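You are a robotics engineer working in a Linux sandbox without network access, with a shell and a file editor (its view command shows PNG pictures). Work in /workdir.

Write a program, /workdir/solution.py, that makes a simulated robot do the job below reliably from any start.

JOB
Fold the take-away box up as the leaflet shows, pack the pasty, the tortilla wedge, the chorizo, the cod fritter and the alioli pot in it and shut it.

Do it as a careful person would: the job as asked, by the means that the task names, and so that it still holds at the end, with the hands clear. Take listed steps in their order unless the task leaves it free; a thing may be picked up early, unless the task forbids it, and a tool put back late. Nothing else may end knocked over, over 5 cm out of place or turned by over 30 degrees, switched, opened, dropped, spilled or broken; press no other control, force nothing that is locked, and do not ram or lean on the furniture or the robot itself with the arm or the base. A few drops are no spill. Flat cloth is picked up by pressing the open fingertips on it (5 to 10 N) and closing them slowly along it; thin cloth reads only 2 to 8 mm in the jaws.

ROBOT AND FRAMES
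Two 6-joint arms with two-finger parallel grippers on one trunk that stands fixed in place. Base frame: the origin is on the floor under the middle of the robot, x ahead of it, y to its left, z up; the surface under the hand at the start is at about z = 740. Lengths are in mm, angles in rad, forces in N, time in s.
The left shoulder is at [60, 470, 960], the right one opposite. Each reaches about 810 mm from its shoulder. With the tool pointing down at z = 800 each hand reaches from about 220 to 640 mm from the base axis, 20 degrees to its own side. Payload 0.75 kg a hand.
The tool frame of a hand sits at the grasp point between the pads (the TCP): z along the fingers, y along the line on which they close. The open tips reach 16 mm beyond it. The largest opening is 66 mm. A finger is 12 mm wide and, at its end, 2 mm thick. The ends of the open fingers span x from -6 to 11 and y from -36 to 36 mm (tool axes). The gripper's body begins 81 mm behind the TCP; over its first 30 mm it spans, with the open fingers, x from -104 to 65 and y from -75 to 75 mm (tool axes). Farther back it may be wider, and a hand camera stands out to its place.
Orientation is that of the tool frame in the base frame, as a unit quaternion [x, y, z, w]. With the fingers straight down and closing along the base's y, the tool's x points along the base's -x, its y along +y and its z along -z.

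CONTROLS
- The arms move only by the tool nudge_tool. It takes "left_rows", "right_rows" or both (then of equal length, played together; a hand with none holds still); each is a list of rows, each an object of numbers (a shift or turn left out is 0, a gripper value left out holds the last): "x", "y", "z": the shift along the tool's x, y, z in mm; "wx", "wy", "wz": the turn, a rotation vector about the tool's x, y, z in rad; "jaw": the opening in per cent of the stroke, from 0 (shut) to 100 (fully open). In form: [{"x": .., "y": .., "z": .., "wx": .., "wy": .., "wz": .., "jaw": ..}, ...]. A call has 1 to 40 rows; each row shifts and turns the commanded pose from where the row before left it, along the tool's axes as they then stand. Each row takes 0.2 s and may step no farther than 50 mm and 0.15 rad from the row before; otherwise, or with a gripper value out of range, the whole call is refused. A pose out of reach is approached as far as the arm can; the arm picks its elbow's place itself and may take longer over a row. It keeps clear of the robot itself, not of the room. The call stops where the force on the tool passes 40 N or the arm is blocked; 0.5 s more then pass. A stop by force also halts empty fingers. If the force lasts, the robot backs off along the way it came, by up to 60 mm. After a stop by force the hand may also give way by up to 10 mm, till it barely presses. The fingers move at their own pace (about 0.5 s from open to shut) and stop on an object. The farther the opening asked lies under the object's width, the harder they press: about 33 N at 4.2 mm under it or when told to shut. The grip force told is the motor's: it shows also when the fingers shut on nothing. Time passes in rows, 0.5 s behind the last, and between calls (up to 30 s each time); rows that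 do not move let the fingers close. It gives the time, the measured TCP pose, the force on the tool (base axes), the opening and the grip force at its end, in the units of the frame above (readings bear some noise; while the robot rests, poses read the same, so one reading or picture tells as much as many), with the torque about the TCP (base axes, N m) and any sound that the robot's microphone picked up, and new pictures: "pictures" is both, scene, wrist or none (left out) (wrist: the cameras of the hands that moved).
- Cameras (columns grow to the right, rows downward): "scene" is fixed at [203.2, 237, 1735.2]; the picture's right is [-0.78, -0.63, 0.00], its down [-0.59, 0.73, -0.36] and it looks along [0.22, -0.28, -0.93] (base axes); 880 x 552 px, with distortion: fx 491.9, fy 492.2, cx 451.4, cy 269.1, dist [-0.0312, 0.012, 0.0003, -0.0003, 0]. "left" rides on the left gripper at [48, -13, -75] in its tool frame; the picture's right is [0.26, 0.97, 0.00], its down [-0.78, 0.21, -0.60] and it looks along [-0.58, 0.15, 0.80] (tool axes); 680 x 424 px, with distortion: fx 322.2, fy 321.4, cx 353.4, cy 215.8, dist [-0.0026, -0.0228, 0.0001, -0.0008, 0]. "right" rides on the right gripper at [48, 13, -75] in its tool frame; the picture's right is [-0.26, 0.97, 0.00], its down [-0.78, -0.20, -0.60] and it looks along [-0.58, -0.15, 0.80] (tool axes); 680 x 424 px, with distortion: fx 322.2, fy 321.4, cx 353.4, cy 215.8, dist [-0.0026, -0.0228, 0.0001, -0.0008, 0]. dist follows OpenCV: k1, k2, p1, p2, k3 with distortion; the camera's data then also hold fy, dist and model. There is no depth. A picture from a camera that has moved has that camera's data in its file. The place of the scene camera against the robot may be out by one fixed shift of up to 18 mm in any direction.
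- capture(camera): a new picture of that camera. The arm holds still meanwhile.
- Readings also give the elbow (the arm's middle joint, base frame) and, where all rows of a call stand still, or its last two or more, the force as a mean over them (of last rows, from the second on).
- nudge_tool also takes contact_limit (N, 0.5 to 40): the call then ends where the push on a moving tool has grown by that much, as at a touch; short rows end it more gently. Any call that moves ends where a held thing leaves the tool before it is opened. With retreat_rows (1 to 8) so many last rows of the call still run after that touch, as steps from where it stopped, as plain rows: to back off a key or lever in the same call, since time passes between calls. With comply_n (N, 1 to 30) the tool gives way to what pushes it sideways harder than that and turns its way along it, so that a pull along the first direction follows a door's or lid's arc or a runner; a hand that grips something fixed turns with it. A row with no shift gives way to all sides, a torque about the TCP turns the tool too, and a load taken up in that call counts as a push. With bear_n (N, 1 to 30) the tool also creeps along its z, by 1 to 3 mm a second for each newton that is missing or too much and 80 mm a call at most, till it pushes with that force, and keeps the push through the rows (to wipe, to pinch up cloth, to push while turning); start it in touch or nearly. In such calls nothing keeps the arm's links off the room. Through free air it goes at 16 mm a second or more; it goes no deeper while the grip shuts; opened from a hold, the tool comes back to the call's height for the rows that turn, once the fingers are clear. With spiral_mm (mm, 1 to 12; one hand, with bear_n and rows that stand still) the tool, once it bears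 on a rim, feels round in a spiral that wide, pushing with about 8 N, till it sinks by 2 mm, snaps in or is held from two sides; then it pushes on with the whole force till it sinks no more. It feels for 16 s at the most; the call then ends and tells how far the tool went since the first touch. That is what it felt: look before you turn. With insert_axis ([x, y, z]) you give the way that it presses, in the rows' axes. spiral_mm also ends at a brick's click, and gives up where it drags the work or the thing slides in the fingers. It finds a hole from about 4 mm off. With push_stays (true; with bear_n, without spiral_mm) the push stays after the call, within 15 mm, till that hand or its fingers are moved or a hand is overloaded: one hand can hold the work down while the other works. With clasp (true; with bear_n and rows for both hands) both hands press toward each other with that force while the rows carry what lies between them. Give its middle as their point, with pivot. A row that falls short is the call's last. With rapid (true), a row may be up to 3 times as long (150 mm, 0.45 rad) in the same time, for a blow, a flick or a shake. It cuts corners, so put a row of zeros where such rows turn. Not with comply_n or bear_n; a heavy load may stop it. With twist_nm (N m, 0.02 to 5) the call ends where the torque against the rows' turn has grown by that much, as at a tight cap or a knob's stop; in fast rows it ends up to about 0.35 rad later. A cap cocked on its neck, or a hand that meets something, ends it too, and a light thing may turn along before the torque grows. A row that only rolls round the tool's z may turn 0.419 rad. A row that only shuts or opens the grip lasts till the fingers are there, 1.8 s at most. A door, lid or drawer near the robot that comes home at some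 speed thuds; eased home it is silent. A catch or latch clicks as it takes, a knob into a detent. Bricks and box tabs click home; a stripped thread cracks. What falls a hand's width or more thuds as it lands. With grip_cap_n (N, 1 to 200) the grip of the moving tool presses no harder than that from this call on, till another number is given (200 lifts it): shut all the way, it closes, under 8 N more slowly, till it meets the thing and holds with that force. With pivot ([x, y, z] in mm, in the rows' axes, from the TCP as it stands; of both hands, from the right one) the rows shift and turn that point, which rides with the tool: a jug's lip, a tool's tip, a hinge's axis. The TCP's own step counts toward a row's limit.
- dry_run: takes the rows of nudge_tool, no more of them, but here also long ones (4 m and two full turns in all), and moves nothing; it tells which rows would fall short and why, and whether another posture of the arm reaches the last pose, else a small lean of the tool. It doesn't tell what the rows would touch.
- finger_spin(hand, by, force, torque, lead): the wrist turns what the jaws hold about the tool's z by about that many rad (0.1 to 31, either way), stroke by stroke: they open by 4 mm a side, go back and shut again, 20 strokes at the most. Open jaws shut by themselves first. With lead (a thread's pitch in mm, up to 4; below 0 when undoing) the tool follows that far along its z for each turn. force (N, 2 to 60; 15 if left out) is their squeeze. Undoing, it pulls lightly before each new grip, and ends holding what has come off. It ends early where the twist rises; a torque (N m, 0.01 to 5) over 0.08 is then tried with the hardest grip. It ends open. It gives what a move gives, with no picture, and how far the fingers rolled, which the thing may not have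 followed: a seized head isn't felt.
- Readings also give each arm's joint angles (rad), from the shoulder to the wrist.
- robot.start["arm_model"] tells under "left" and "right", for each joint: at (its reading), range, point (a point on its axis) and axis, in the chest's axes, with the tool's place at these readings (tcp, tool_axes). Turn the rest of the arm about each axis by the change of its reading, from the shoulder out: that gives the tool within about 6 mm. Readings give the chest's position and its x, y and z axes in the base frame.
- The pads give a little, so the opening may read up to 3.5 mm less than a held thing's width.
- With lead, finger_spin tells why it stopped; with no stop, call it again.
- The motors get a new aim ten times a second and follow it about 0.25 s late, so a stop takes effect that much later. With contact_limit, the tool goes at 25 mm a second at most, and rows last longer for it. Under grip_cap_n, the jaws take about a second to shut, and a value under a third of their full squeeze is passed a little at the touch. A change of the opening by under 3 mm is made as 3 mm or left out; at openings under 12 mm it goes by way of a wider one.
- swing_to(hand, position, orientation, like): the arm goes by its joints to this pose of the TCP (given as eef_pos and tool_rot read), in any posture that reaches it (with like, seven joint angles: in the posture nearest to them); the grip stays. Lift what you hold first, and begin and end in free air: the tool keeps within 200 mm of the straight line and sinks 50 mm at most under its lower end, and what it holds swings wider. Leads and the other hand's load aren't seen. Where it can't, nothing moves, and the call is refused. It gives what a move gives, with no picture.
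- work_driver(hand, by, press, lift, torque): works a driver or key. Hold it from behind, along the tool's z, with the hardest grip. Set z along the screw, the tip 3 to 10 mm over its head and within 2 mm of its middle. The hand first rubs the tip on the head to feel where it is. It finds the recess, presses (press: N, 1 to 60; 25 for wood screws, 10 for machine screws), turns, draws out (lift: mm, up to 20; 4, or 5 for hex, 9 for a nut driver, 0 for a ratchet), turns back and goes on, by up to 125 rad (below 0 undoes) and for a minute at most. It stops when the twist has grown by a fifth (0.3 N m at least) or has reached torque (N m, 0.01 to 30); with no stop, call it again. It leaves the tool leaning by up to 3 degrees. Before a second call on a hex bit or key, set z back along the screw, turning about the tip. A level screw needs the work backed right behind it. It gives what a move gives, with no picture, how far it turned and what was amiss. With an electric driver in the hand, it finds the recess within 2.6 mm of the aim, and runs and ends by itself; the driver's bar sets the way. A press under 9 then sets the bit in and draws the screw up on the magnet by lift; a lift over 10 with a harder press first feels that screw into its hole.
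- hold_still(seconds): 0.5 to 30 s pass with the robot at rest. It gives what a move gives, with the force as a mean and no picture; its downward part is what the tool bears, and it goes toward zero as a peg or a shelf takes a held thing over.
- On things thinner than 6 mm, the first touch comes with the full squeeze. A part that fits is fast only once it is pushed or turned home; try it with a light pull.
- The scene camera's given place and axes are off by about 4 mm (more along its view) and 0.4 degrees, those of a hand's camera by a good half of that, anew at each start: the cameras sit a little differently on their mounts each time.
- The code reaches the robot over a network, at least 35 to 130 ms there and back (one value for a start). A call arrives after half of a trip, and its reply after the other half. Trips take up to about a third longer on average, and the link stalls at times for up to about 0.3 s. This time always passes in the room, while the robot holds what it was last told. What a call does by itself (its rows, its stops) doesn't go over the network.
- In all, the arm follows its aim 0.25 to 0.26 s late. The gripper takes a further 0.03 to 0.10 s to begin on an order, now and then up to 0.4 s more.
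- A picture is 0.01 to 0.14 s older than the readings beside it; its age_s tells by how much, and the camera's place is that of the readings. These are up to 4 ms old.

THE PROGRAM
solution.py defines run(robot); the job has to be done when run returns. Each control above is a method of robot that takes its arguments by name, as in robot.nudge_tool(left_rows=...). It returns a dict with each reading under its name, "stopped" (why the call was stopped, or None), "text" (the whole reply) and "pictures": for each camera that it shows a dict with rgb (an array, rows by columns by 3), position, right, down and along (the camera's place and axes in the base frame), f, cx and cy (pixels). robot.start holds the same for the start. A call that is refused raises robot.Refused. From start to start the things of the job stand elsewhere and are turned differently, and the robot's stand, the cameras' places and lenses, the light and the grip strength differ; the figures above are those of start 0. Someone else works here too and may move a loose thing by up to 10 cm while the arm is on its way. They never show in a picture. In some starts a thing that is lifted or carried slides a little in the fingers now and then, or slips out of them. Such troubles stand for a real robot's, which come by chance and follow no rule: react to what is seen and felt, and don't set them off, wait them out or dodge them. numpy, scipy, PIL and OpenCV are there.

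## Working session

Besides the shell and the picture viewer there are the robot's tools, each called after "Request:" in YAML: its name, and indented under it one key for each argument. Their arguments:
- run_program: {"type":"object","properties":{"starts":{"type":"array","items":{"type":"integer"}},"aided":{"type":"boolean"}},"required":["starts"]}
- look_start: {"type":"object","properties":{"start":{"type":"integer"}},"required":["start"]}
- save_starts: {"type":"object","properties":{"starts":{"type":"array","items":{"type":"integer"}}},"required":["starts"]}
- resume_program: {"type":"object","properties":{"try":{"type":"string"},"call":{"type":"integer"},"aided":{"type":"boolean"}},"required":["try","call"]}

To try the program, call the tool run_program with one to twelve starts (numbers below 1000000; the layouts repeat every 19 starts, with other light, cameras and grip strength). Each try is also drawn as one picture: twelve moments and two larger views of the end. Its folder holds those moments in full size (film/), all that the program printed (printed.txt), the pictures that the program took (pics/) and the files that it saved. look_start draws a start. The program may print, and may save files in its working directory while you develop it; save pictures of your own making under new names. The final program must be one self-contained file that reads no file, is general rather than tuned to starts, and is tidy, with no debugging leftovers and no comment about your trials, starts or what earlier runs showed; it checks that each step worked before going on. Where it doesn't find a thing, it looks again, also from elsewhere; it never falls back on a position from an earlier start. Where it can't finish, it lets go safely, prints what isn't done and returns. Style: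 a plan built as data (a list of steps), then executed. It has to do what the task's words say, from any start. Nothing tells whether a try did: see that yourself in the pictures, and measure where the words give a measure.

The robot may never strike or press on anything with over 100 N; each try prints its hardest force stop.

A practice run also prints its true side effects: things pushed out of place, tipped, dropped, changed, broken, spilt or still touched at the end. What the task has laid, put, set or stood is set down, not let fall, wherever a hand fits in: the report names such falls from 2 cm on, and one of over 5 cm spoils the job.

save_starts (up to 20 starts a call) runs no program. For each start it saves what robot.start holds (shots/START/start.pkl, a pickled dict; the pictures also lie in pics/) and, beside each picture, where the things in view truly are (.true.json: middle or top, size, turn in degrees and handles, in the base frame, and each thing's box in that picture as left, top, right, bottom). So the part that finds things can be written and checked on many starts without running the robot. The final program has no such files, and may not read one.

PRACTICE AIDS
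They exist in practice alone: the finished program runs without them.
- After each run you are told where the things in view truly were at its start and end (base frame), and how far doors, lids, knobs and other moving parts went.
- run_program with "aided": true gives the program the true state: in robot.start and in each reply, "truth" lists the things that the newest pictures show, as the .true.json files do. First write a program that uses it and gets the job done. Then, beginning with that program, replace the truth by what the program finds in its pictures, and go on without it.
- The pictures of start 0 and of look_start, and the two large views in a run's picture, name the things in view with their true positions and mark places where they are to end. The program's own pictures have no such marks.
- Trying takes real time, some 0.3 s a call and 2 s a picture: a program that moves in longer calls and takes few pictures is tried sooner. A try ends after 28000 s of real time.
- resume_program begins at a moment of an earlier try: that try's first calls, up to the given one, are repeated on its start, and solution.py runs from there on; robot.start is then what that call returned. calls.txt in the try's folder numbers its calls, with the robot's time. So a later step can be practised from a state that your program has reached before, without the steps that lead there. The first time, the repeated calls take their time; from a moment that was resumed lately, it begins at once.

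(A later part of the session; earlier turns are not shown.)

```bash
cd /workdir; cat > rect.py <<'E'
import numpy as np, cv2, pickle, json
def proj(p,P):
    P=np.asarray(P,float); d=P-np.asarray(p['position'])
    x=d@np.asarray(p['right']); y=d@np.asarray(p['down']); z=d@np.asarray(p['along'])
    x=x/z;y=y/z;k1,k2,p1,p2,k3=p.get('dist',[0]*5); r2=x*x+y*y
    k=1+k1*r2+k2*r2*r2+k3*r2**3
    xd=x*k+2*p1*x*y+p2*(r2+2*x*x); yd=y*k+p1*(r2+2*y*y)+2*p2*x*y
    return np.stack([p['f']*xd+p['cx'],p.get('fy',p['f'])*yd+p['cy']],-1)
def plane_view(p,o,ex,ey,w,h,s):
    u,v=np.meshgrid(np.arange(int(w*s))/s,np.arange(int(h*s))/s)
    P=np.asarray(o)+u[...,None]*np.asarray(ex)+v[...,None]*np.asarray(ey)
    uv=proj(p,P).astype(np.float32)
    return cv2.remap(p['rgb'],uv[...,0],uv[...,1],cv2.INTER_CUBIC)
E
python3 - <<'E'
import sys; sys.path.insert(0,'/workdir')
from rect import *
from PIL import Image
for s in [1,16]:
    im=Image.open(f'/workdir/shots/{s}/pics/000_scene.png')
    im.save(f'/workdir/view/s{s}.png')
im=Image.open(f'/workdir/shots/1/pics/000_scene.png').crop((440,0,780,250)).resize((1700,1250),Image.LANCZOS).save('/workdir/view/a.png')
W=Image.new('RGB',(880*2,552*3))
for i,s in enumerate([8,9,13,14,16,18]):
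    W.paste(Image.open(f'/workdir/shots/{s}/pics/000_scene.png'),((i%2)*880,(i//2)*552))
W.save('/workdir/view/b.png')
E
```

```text
(no output)
```

View /workdir/view/a.png

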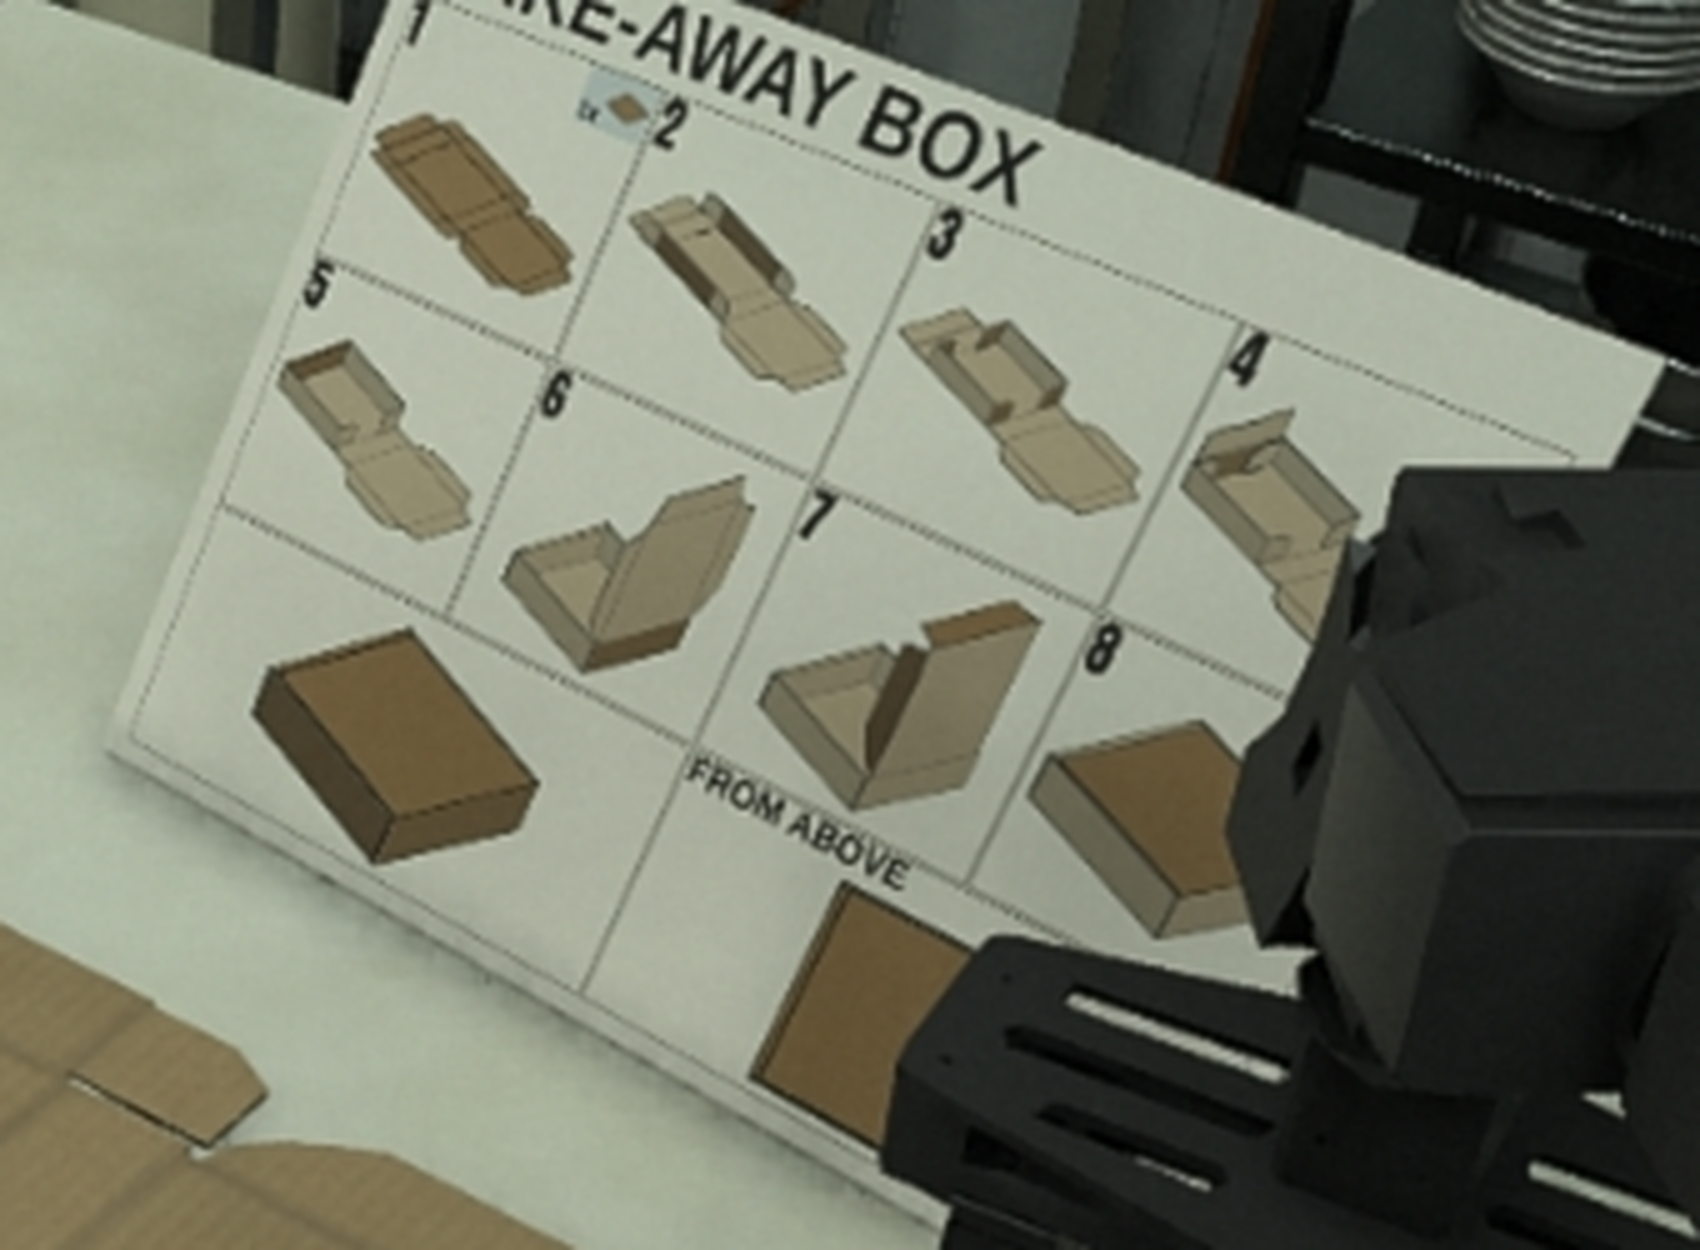

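View /workdir/view/b.png

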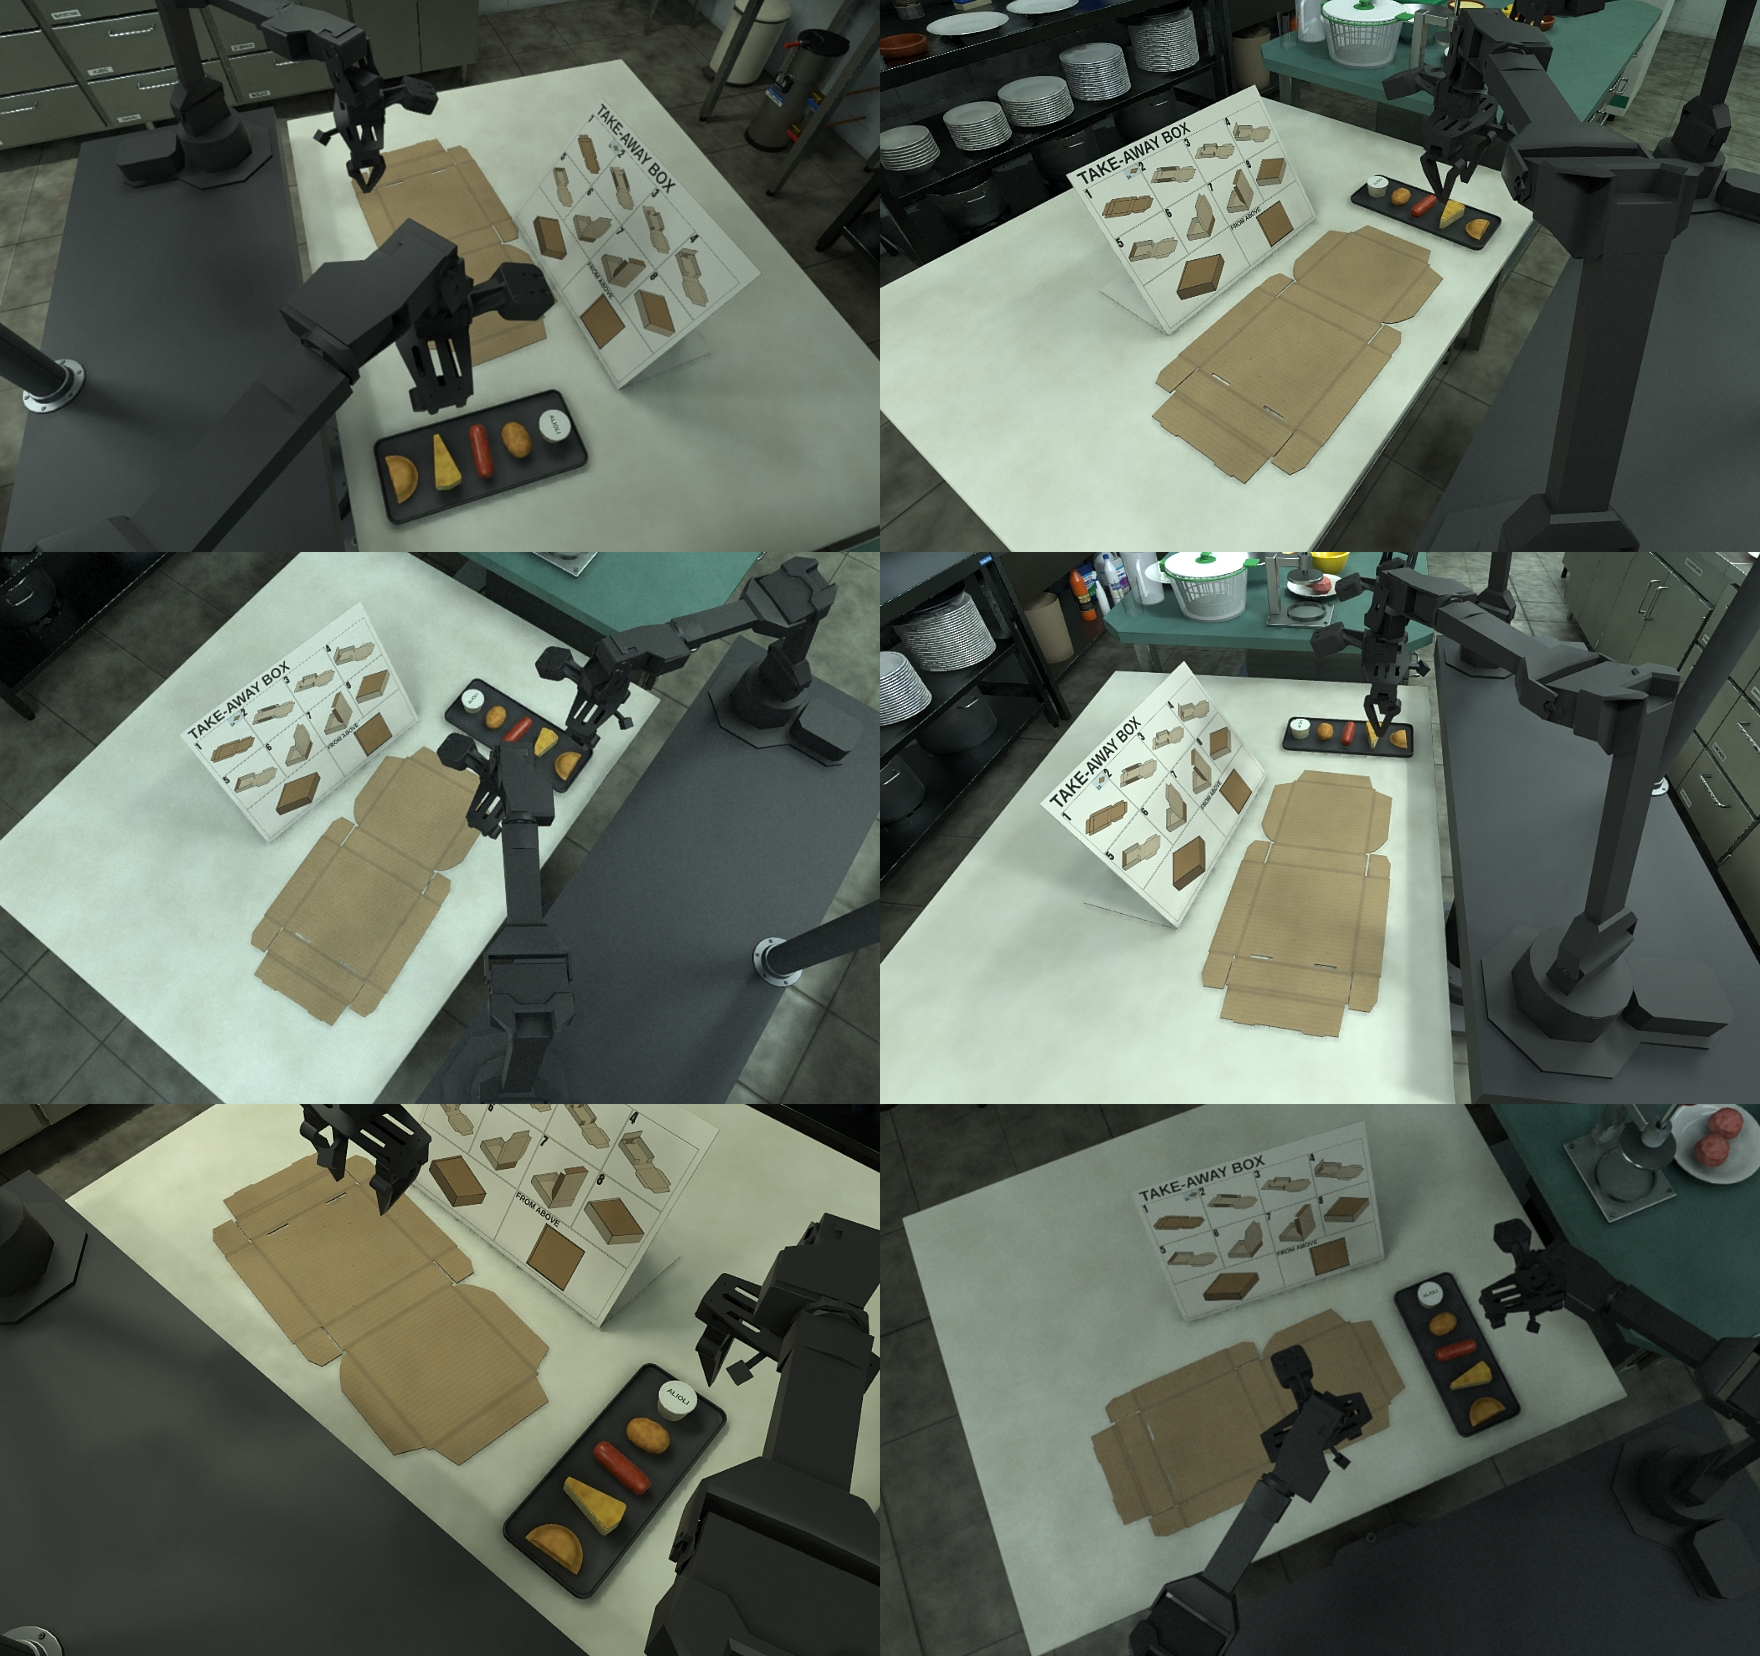

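```bash
cd /workdir; python3 -c "
import importlib
for m in ['mujoco','matplotlib','skimage','sklearn','torch','numba','cv2','scipy','numpy']:
    try: print(m, importlib.import_module(m).__version__)
    except Exception as e: print(m,'no')
"; which gcc g++ cc
python3 - <<'E'
import sys; sys.path.insert(0,'/workdir')
from rect import *
from PIL import Image
out=[]
for s in [1,14]:
    d=pickle.load(open(f'shots/{s}/start.pkl','rb'))
    T={t['name']:t for t in json.load(open(f'shots/{s}/pics/000_scene.true.json'))['things']}
    b=T['take-away box']; c=np.array(b['centre']); c[2]=743; a=np.radians(b['yaw']-180)
    X=np.array([np.cos(a),np.sin(a),0]); Y=np.array([-np.sin(a),np.cos(a),0])
    im=plane_view(d['pictures']['scene'],c+170*X+230*Y,-Y,-X,640,340,2.5).copy()
    for y in range(-400,231,50):
        u=int((230-y)*2.5); cv2.line(im,(u,0),(u,12),(255,0,0),1); cv2.putText(im,str(y),(u,25),0,0.5,(255,0,0))
    for x in range(-150,151,50):
        v=int((170-x)*2.5); cv2.line(im,(0,v),(12,v),(255,0,0),1); cv2.putText(im,str(x),(14,v),0,0.5,(255,0,0))
    out.append(im)
Image.fromarray(np.vstack(out)).save('view/a.png')
out=[]
for s in range(19):
    d=pickle.load(open(f'shots/{s}/start.pkl','rb'))
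    im=plane_view(d['pictures']['scene'],[1050,800,740],[0,-1,0],[-1,0,0],1400,950,0.3).copy()
    for y in range(-600,801,200):
        u=int((800-y)*.3); cv2.line(im,(u,0),(u,300),(255,0,0),1)
    for x in range(200,1001,200):
        v=int((1050-x)*.3); cv2.line(im,(0,v),(420,v),(255,0,0),1)
    cv2.putText(im,str(s),(5,20),0,0.7,(255,255,0),2)
    out.append(im)
out.append(out[0]*0)
Image.fromarray(np.vstack([np.hstack(out[i*4:i*4+4]) for i in range(5)])).save('view/b.png')
E
```

```text
mujoco 3.10.0
matplotlib no
skimage no
sklearn no
torch no
numba no
cv2 4.12.0
scipy 1.16.1
numpy 2.3.5which: no gcc in (/usr/local/sbin:/usr/local/bin:/usr/sbin:/usr/bin:/sbin:/bin)
which: no g++ in (/usr/local/sbin:/usr/local/bin:/usr/sbin:/usr/bin:/sbin:/bin)
which: no cc in (/usr/local/sbin:/usr/local/bin:/usr/sbin:/usr/bin:/sbin:/bin)
```

View /workdir/view/a.png

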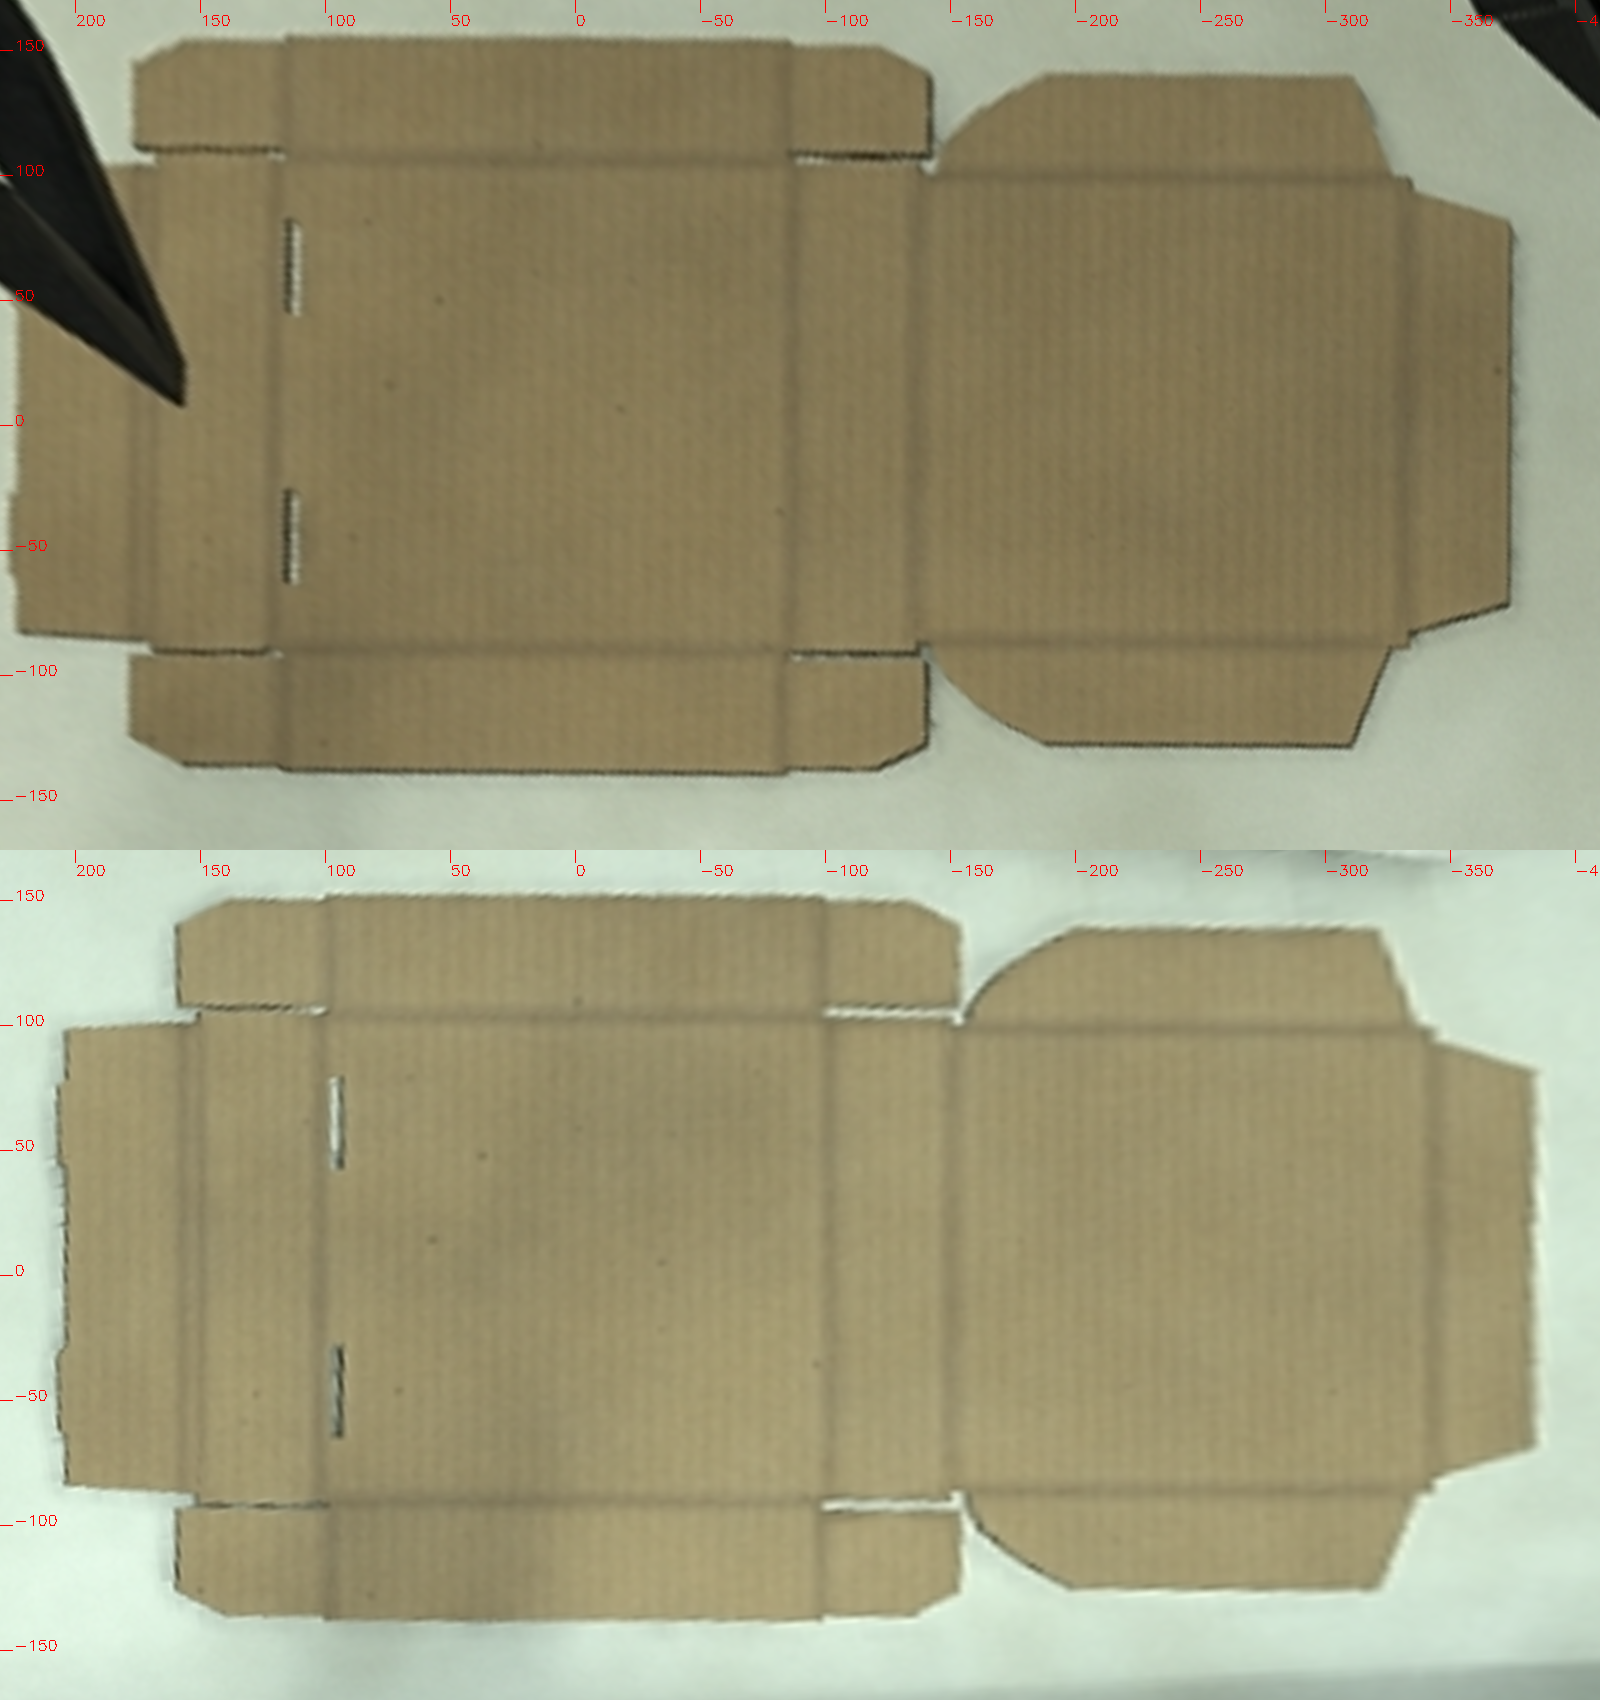

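View /workdir/view/b.png

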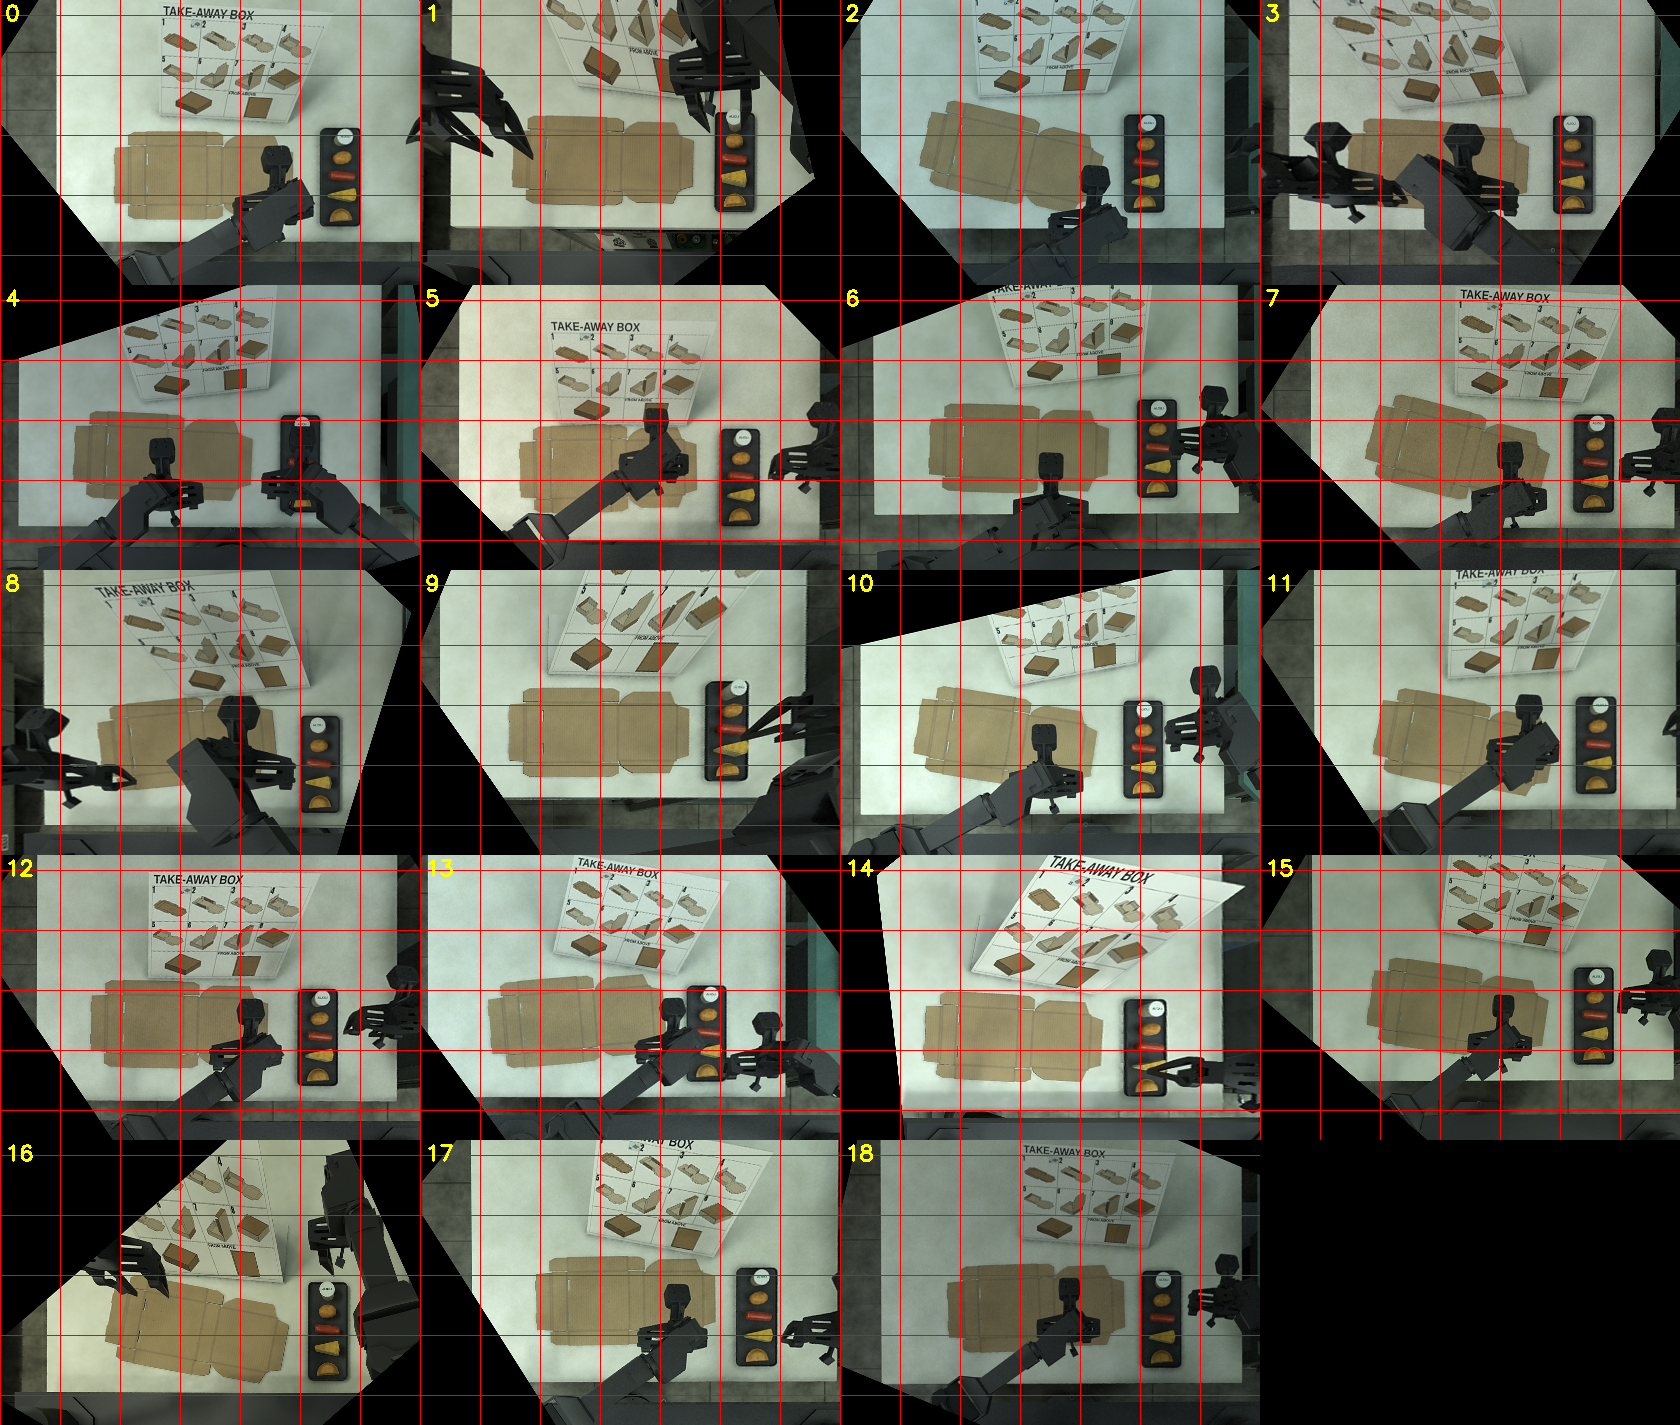

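```bash
cd /workdir; cat > solution.py <<'E'
import numpy as np, pickle
from scipy.spatial.transform import Rotation as Rot
def run(robot):
    log=[]
    def show(r):
        print(r['text']); print({k:v for k,v in r.items() if k not in('text','pictures','truth','arm_model')}); log.append(r)
    print(dir(robot))
    show(robot.start)
    print(robot.start.get('truth'))
    show(robot.nudge_tool(left_rows=[{'z':0}]*3))
    show(robot.nudge_tool(left_rows=[{'z':0}]*3))
    show(robot.nudge_tool(left_rows=[{'y':20,'x':-10}]*8))
    show(robot.nudge_tool(left_rows=[{'z':0}]*3))
    show(robot.nudge_tool(left_rows=[{'z':1}]*1))
    show(robot.nudge_tool(left_rows=[{'z':1}]*1))
    show(robot.nudge_tool(left_rows=[{'z':1}]*1))
    show(robot.nudge_tool(left_rows=[{'z':20}]*5,pictures='both'))
    show(robot.nudge_tool(left_rows=[{'z':20,'jaw':0}]*5,pictures='wrist'))
    print(robot.dry_run(left_rows=[{'x':-500}]))
    show(robot.capture(camera='left'))
    pickle.dump(log,open('log.pkl','wb'))
E
```

```text
(no output)
```

Request:
run_program:
  starts: [1]
  aided: true

```text
start 1: the program ran to its end; ended at 12 s after 11 calls; force stops 0; side effects: none; picture: runs/003_start1/film.png
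truly, at the start (base frame, mm): take-away box middle [506.0, 265.0, 741.0], turned 179.0 degrees; pasty middle [378.0, -255.0, 754.0], turned -86.0 degrees; take-away box inside top [506.0, 263.0, 743.0], turned 179.0 degrees; tortilla wedge middle [440.0, -255.0, 757.0], turned -90.0 degrees; chorizo middle [502.0, -255.0, 756.0], turned -96.0 degrees; cod fritter middle [560.0, -255.0, 758.0], turned -82.0 degrees; alioli pot middle [622.0, -255.0, 759.0], turned -90.0 degrees; black order tray middle [500.0, -255.0, 746.0], turned -90.0 degrees; take-away box lid flap middle [500.0, -97.0, 741.0], turned to 0.0 degrees (shut 90.0, open 0.0); take-away box right back ear middle [383.0, 142.0, 741.0], turned to 0.0 degrees (shut 90.0, open 0.0); take-away box right lid wing middle [391.0, 17.0, 741.0], turned to 0.0 degrees (shut 90.0, open 0.0); take-away box right side middle [385.0, 267.0, 741.0], turned to 0.0 degrees (shut 90.0, open 0.0); take-away box lid middle [502.0, 19.0, 741.0], turned to 0.0 degrees (shut 90.0, open 0.0); take-away box back wall middle [504.0, 139.0, 741.0], turned to -0.0 degrees (shut 90.0, open 0.0); take-away box left lid wing middle [613.0, 14.0, 741.0], turned to 0.0 degrees (shut 90.0, open 0.0)
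truly, at the end (base frame, mm): take-away box middle [506.0, 265.0, 741.0], turned 179.0 degrees; pasty middle [378.0, -255.0, 754.0], turned -86.0 degrees; take-away box inside top [506.0, 263.0, 743.0], turned 179.0 degrees; tortilla wedge middle [440.0, -255.0, 757.0], turned -90.0 degrees; chorizo middle [502.0, -255.0, 756.0], turned -96.0 degrees; cod fritter middle [560.0, -255.0, 758.0], turned -82.0 degrees; alioli pot middle [622.0, -255.0, 759.0], turned -90.0 degrees; take-away box right side middle [385.0, 267.0, 741.0], turned to 0.0 degrees (shut 90.0, open 0.0); take-away box right front ear middle [388.0, 394.0, 741.0], turned to -0.0 degrees (shut 90.0, open 0.0); take-away box right back ear middle [383.0, 142.0, 741.0], turned to 0.0 degrees (shut 90.0, open 0.0); take-away box front wall middle [508.0, 391.0, 741.0], turned to -0.0 degrees (shut 90.0, open 0.0); take-away box back wall middle [504.0, 139.0, 741.0], turned to -0.0 degrees (shut 90.0, open 0.0); take-away box wall top middle [509.0, 418.0, 741.0], turned to -0.0 degrees (shut 90.0, open 0.0); take-away box inner wall middle [509.0, 445.0, 741.0], turned to 0.0 degrees (shut 90.0, open 0.0); black order tray middle [500.0, -255.0, 746.0], turned -90.0 degrees; take-away box right lid wing middle [391.0, 17.0, 741.0], turned to 0.0 degrees (shut 90.0, open 0.0)
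truly, parts that move: take-away box lid flap turns from 90 (shut) to 0 (open) degrees: 0 at the start, 0 to 0 on the way, 0 at the end; take-away box right back ear turns from 90 (shut) to 0 (open) degrees: 0 at the start, 0 to 0 on the way, 0 at the end; take-away box right lid wing turns from 90 (shut) to 0 (open) degrees: 0 at the start, 0 to 0 on the way, 0 at the end; take-away box right side turns from 90 (shut) to 0 (open) degrees: 0 at the start, 0 to 0 on the way, 0 at the end; take-away box lid turns from 90 (shut) to 0 (open) degrees: 0 at the start, 0 to 0 on the way, 0 at the end; take-away box back wall turns from 90 (shut) to 0 (open) degrees: -0 at the start, -0 to -0 on the way, -0 at the end; take-away box left lid wing turns from 90 (shut) to 0 (open) degrees: 0 at the start, 0 to 0 on the way, 0 at the end; take-away box right front ear turns from 90 (shut) to 0 (open) degrees: -0 at the start, -0 to -0 on the way, -0 at the end
ake-away box inside', 'top': [506.0, 263.0, 743.0], 'size': [166.0, 166.0], 'yaw': 179.0}, {'name': 'tortilla wedge', 'centre': [440.0, -255.0, 757.0], 'size': [79.0, 40.0, 26.0], 'yaw': -90.0, 'tilt': 0, 'foot_top_z': [744.0, 770.0]}, {'name': 'chorizo', 'centre': [502.0, -255.0, 756.0], 'size': [80.0, 27.0, 24.0], 'yaw': -96.0, 'tilt': 0, 'foot_top_z': [744.0, 768.0]}, {'name': 'cod fritter', 'centre': [560.0, -255.0, 758.0], 'size': [56.0, 41.0, 28.0], 'yaw': -82.0, 'tilt': 0, 'foot_top_z': [744.0, 772.0]}, {'name': 'alioli pot', 'centre': [622.0, -255.0, 759.0], 'size': [49.0, 49.0, 31.0], 'yaw': -90.0, 'tilt': 0, 'foot_top_z': [744.0, 775.0]}, {'name': 'take-away box right side', 'centre': [385.0, 267.0, 741.0], 'moves': 'turns', 'axis': [0.02, 1.0, 0.0], 'pivot': [409.0, 267.0, 741.0], 'now': 0.0, 'shut_open': [90.0, 0.0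]}, {'name': 'take-away box right front ear', 'centre': [388.0, 394.0, 741.0], 'handles': [[392.0, 417.0, 741.0]], 'moves': 'turns', 'axis': [1.0, -0.02, 0.0], 'pivot': [386.0, 365.0, 741.0], 'now': -0.0, 'shut_open': [90.0, 0.0]}, {'name': 'take-away box right back ear', 'centre': [383.0, 142.0, 741.0], 'handles': [[387.0, 121.0, 741.0]], 'moves': 'turns', 'axis': [-1.0, 0.02, 0.0], 'pivot': [383.0, 169.0, 741.0], 'now': 0.0, 'shut_open': [90.0, 0.0]}, {'name': 'take-away box front wall', 'centre': [508.0, 391.0, 741.0], 'moves': 'turns', 'axis': [1.0, -0.02, 0.0], 'pivot': [508.0, 367.0, 741.0], 'now': -0.0, 'shut_open': [90.0, 0.0]}, {'name': 'take-away box back wall', 'centre': [504.0, 139.0, 741.0], 'moves': 'turns', 'axis': [-1.0, 0.02, 0.0], 'pivot': [504.0, 163.0, 741.0], 'now': -0.0, 'shut_open': [90.0, 0.0]}, {'name': 'take-away box wall top', 'centre': [509.0, 418.0, 741.0], 'moves': 'turns', 'axis': [1.0, -0.02, 0.0], 'pivot': [508.0, 415.0, 741.0], 'now': -0.0, 'shut_open': [90.0, 0.0]}, {'name': 'take-away box inner wall', 'centre': [509.0, 445.0, 741.0], 'handles': [[509.0, 461.0, 741.0]], 'moves': 'turns', 'axis': [1.0, -0.02, 0.0], 'pivot': [509.0, 421.0, 741.0], 'now': 0.0, 'shut_open': [90.0, 0.0]}, {'name': 'black order tray', 'centre': [500.0, -255.0, 746.0], 'size': [130.0, 320.0, 12.0], 'yaw': -90.0, 'tilt': 0, 'foot_top_z': [740.0, 752.0]}, {'name': 'take-away box right lid wing', 'centre': [391.0, 17.0, 741.0], 'handles': [[377.0, 7.0, 741.0]], 'moves': 'turns', 'axis': [0.02, 1.0, 0.0], 'pivot': [410.0, 20.0, 741.0], 'now': 0.0, 'shut_open': [90.0, 0.0]}], 'pictures': {}}
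taken
{'stopped': None, 'taken': ''}
```

```bash
cd /workdir; ls -R runs/003_start1 | head -50; cat runs/003_start1/calls.txt; grep -E "^t:|left_eef_pos:|left_tool_rot:|left_wrist_force:|left_joint|left_finger" runs/003_start1/printed.txt | grep -v "^{" | cut -c1-150; head -c 700 runs/003_start1/printed.txt; grep -n -A3 "short\|reach" runs/003_start1/printed.txt | cut -c1-600
```

```text
runs/003_start1:
calls.txt
film
film.png
log.pkl
pics
printed.txt
solution.py

runs/003_start1/film:
00_0s.png
01_0s.png
02_6s.png
03_6s.png
04_6s.png
05_6s.png
06_10s.png
07_10s.png
08_10s.png
09_10s.png
10_12s.png
11_12s.png

runs/003_start1/pics:
000_left.json
000_left.png
000_right.json
000_right.png
000_scene.json
000_scene.png
009_left.json
009_left.png
009_scene.json
009_scene.png
010_left.json
010_left.png
012_left.json
012_left.png
1 1.2 s nudge_tool
2 2.4 s nudge_tool
3 4.6 s nudge_tool
4 5.7 s nudge_tool
5 6.5 s nudge_tool
6 7.5 s nudge_tool
7 8.2 s nudge_tool
8 9.8 s nudge_tool
9 11.5 s nudge_tool
10 11.6 s dry_run
11 11.7 s capture
t: 0.0
left_eef_pos: [268.3, 106.6, 1075.5]
left_tool_rot: [0.002, 1.0, 0.006, -0.005]
left_wrist_force: [0.4, -1.0, 0.3]
left_finger_gap: 66.0
left_joint angles: [1.049, 0.222, 0.0, 1.229, 0.003, 1.707, 1.045]
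t: 1.2
left_eef_pos: [268.3, 106.6, 1075.5]
left_tool_rot: [0.002, 1.0, 0.006, -0.005]
left_wrist_force: [-0.6, 1.4, -1.5]
left_finger_gap: 66.0
left_joint angles: [1.049, 0.222, 0.0, 1.229, 0.003, 1.707, 1.045]
t: 2.4
left_eef_pos: [268.3, 106.6, 1075.5]
left_tool_rot: [0.002, 1.0, 0.006, -0.005]
left_wrist_force: [-0.9, 1.2, -1.6]
left_finger_gap: 66.0
left_joint angles: [1.049, 0.222, 0.0, 1.229, 0.003, 1.707, 1.045]
t: 4.6
left_eef_pos: [350.2, 264.5, 1073.3]
left_tool_rot: [0.001, 1.0, 0.007, -0.011]
left_wrist_force: [7.3, -5.4, 3.6]
left_finger_gap: 66.0
left_joint angles: [0.614, 0.005, 0.0, 1.522, 0.002, 1.641, 0.611]
t: 5.7
left_eef_pos: [349.9, 264.8, 1073.2]
left_tool_rot: [0.002, 1.0, 0.007, -0.011]
left_wrist_force: [7.7, -6.2, 4.3]
left_finger_gap: 66.0
left_joint angles: [0.614, 0.003, 0.0, 1.524, 0.002, 1.641, 0.609]
t: 6.5
left_eef_pos: [350.0, 264.9, 1072.6]
left_tool_rot: [0.002, 1.0, 0.007, -0.011]
left_wrist_force: [6.8, -5.3, 4.7]
left_finger_gap: 66.0
left_joint angles: [0.614, 0.003, 0.0, 1.525, 0.002, 1.639, 0.609]
t: 7.5
left_eef_pos: [349.7, 265.0, 1071.8]
left_tool_rot: [0.002, 1.0, 0.007, -0.011]
left_wrist_force: [8.9, -5.4, 4.5]
left_finger_gap: 66.0
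left_joint angles: [0.614, 0.003, 0.0, 1.529, 0.002, 1.637, 0.609]
t: 8.2
left_eef_pos: [349.9, 264.9, 1071.5]
left_tool_rot: [0.002, 1.0, 0.007, -0.011]
left_wrist_force: [7.5, -4.2, 3.3]
left_finger_gap: 66.0
left_joint angles: [0.614, 0.003, 0.0, 1.531, 0.002, 1.635, 0.609]
t: 9.8
left_eef_pos: [347.3, 266.3, 979.2]
left_tool_rot: [0.003, 1.0, 0.001, -0.003]
left_wrist_force: [1.0, -1.1, 3.4]
left_finger_gap: 66.0
left_joint angles: [0.616, 0.016, 0.0, 1.826, 0.002, 1.306, 0.609]
t: 11.5
left_eef_pos: [347.5, 266.2, 879.1]
left_tool_rot: [0.004, 1.0, -0.002, -0.001]
left_wrist_force: [0.7, -0.6, 3.8]
left_finger_gap: 0.0
left_joint angles: [0.614, 0.152, 0.0, 2.016, 0.003, 0.974, 0.604]
['Refused', '__class__', '__delattr__', '__dict__', '__dir__', '__doc__', '__eq__', '__firstlineno__', '__format__', '__ge__', '__getattr__', '__getattribute__', '__getstate__', '__gt__', '__hash__', '__init__', '__init_subclass__', '__le__', '__lt__', '__module__', '__ne__', '__new__', '__reduce__', '__reduce_ex__', '__repr__', '__setattr__', '__sizeof__', '__static_attributes__', '__str__', '__subclasshook__', '__weakref__', '_answer', '_n', 'start']
t: 0.0
left_eef_pos: [268.3, 106.6, 1075.5]
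left_tool_rot: [0.002, 1.0, 0.006, -0.005]
left_wrist_force: [0.4, -1.0, 0.3]
left_moment: [0.01, -0.01, 0.0]
left_finger_gap: 66.0
left_gripper_force: 0.0
left_joint angles: [1.049, 0.222, 0.0, 1.22218:{'stopped': None, 'text': 'left hand would fall short: row 1 (row 1: the arm is stretched; short by 230.0 mm and 0.0 rad; no clear posture reaches the last pose from here)', 'left hand would fall short': 'row 1 (row 1: the arm is stretched; short by 230.0 mm and 0.0 rad; no clear posture reaches the last pose from here)', 'truth': [{'name': 'take-away box', 'centre': [506.0, 265.0, 741.0], 'size': [193.0, 203.0, 3.0], 'yaw': 179.0, 'tilt': 0, 'foot_top_z': [740.0, 743.0]}, {'name': 'pasty', 'centre': [378.0, -255.0, 754.0], 'size': [72.0, 39.0, 20.0], 'yaw': -86.0, 'tilt': 0, 'foot_top_z':
219-taken
220-{'stopped': None, 'taken': ''}
```

View /workdir/runs/003_start1/film.png

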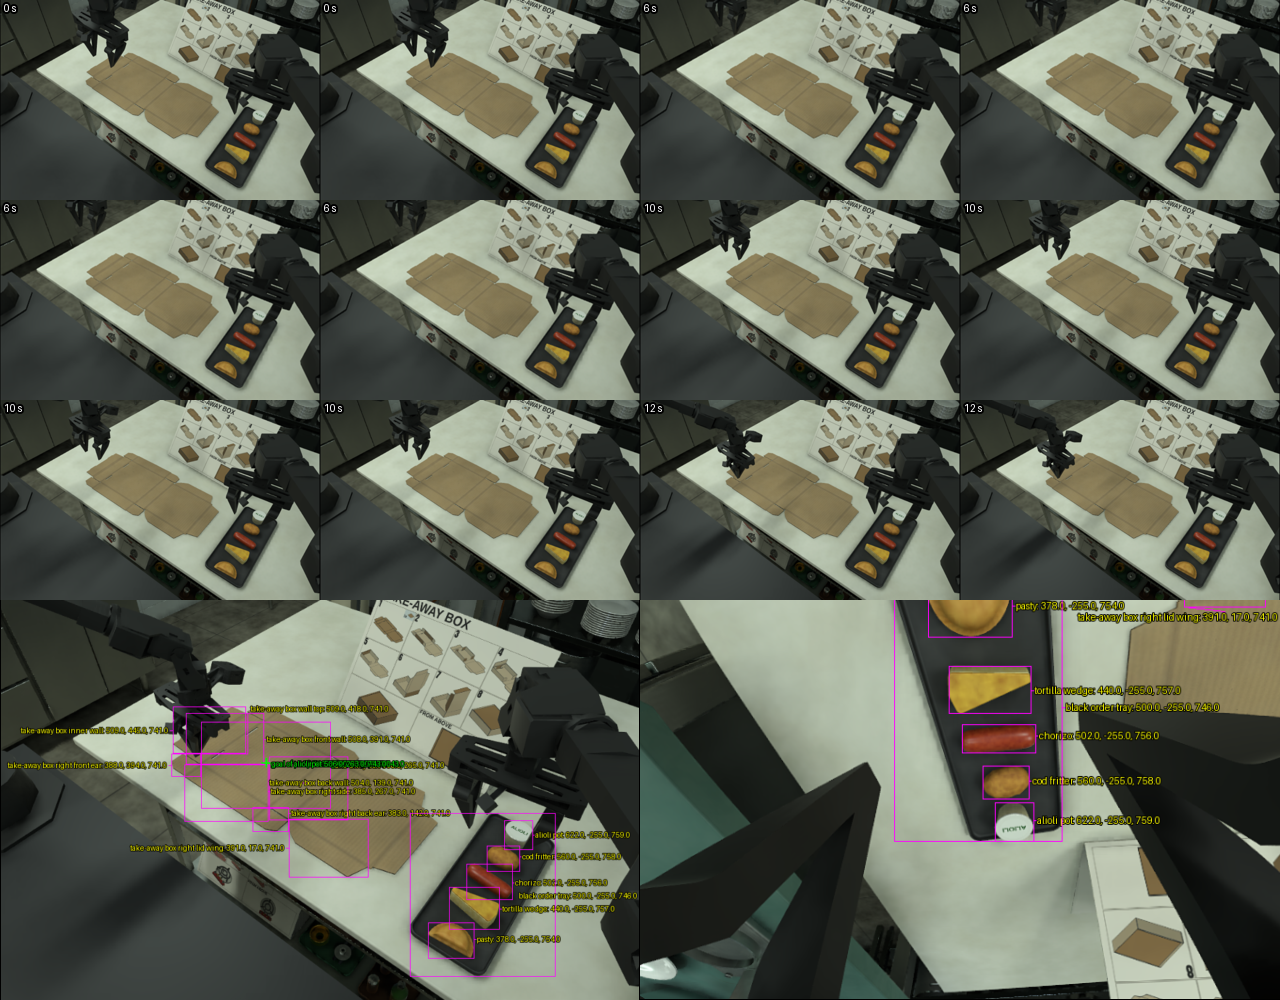

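```bash
cd /workdir; cat > mont.py <<'E'
import sys
from PIL import Image, ImageDraw
def mont(files,out,cols=2,scale=1.0,crop=None):
    ims=[Image.open(f).convert('RGB') if isinstance(f,str) else Image.fromarray(f) for f in files]
    if crop: ims=[i.crop(crop) for i in ims]
    ims=[i.resize((int(i.width*scale),int(i.height*scale)),Image.LANCZOS) for i in ims]
    w=max(i.width for i in ims); h=max(i.height for i in ims)
    W=Image.new('RGB',(w*cols,h*((len(ims)+cols-1)//cols)))
    for k,i in enumerate(ims):
        ImageDraw.Draw(i).text((3,3),files[k].split('/')[-1][:-4] if isinstance(files[k],str) else str(k),fill=(255,255,0))
        W.paste(i,((k%cols)*w,(k//cols)*h))
    W.save(out)
if __name__=='__main__':
    mont(sys.argv[3:],'/workdir/view/a.png',int(sys.argv[1]),float(sys.argv[2]))
E
python3 mont.py 2 1 runs/003_start1/pics/009_left.png runs/003_start1/pics/010_left.png
```

```text
(no output)
```

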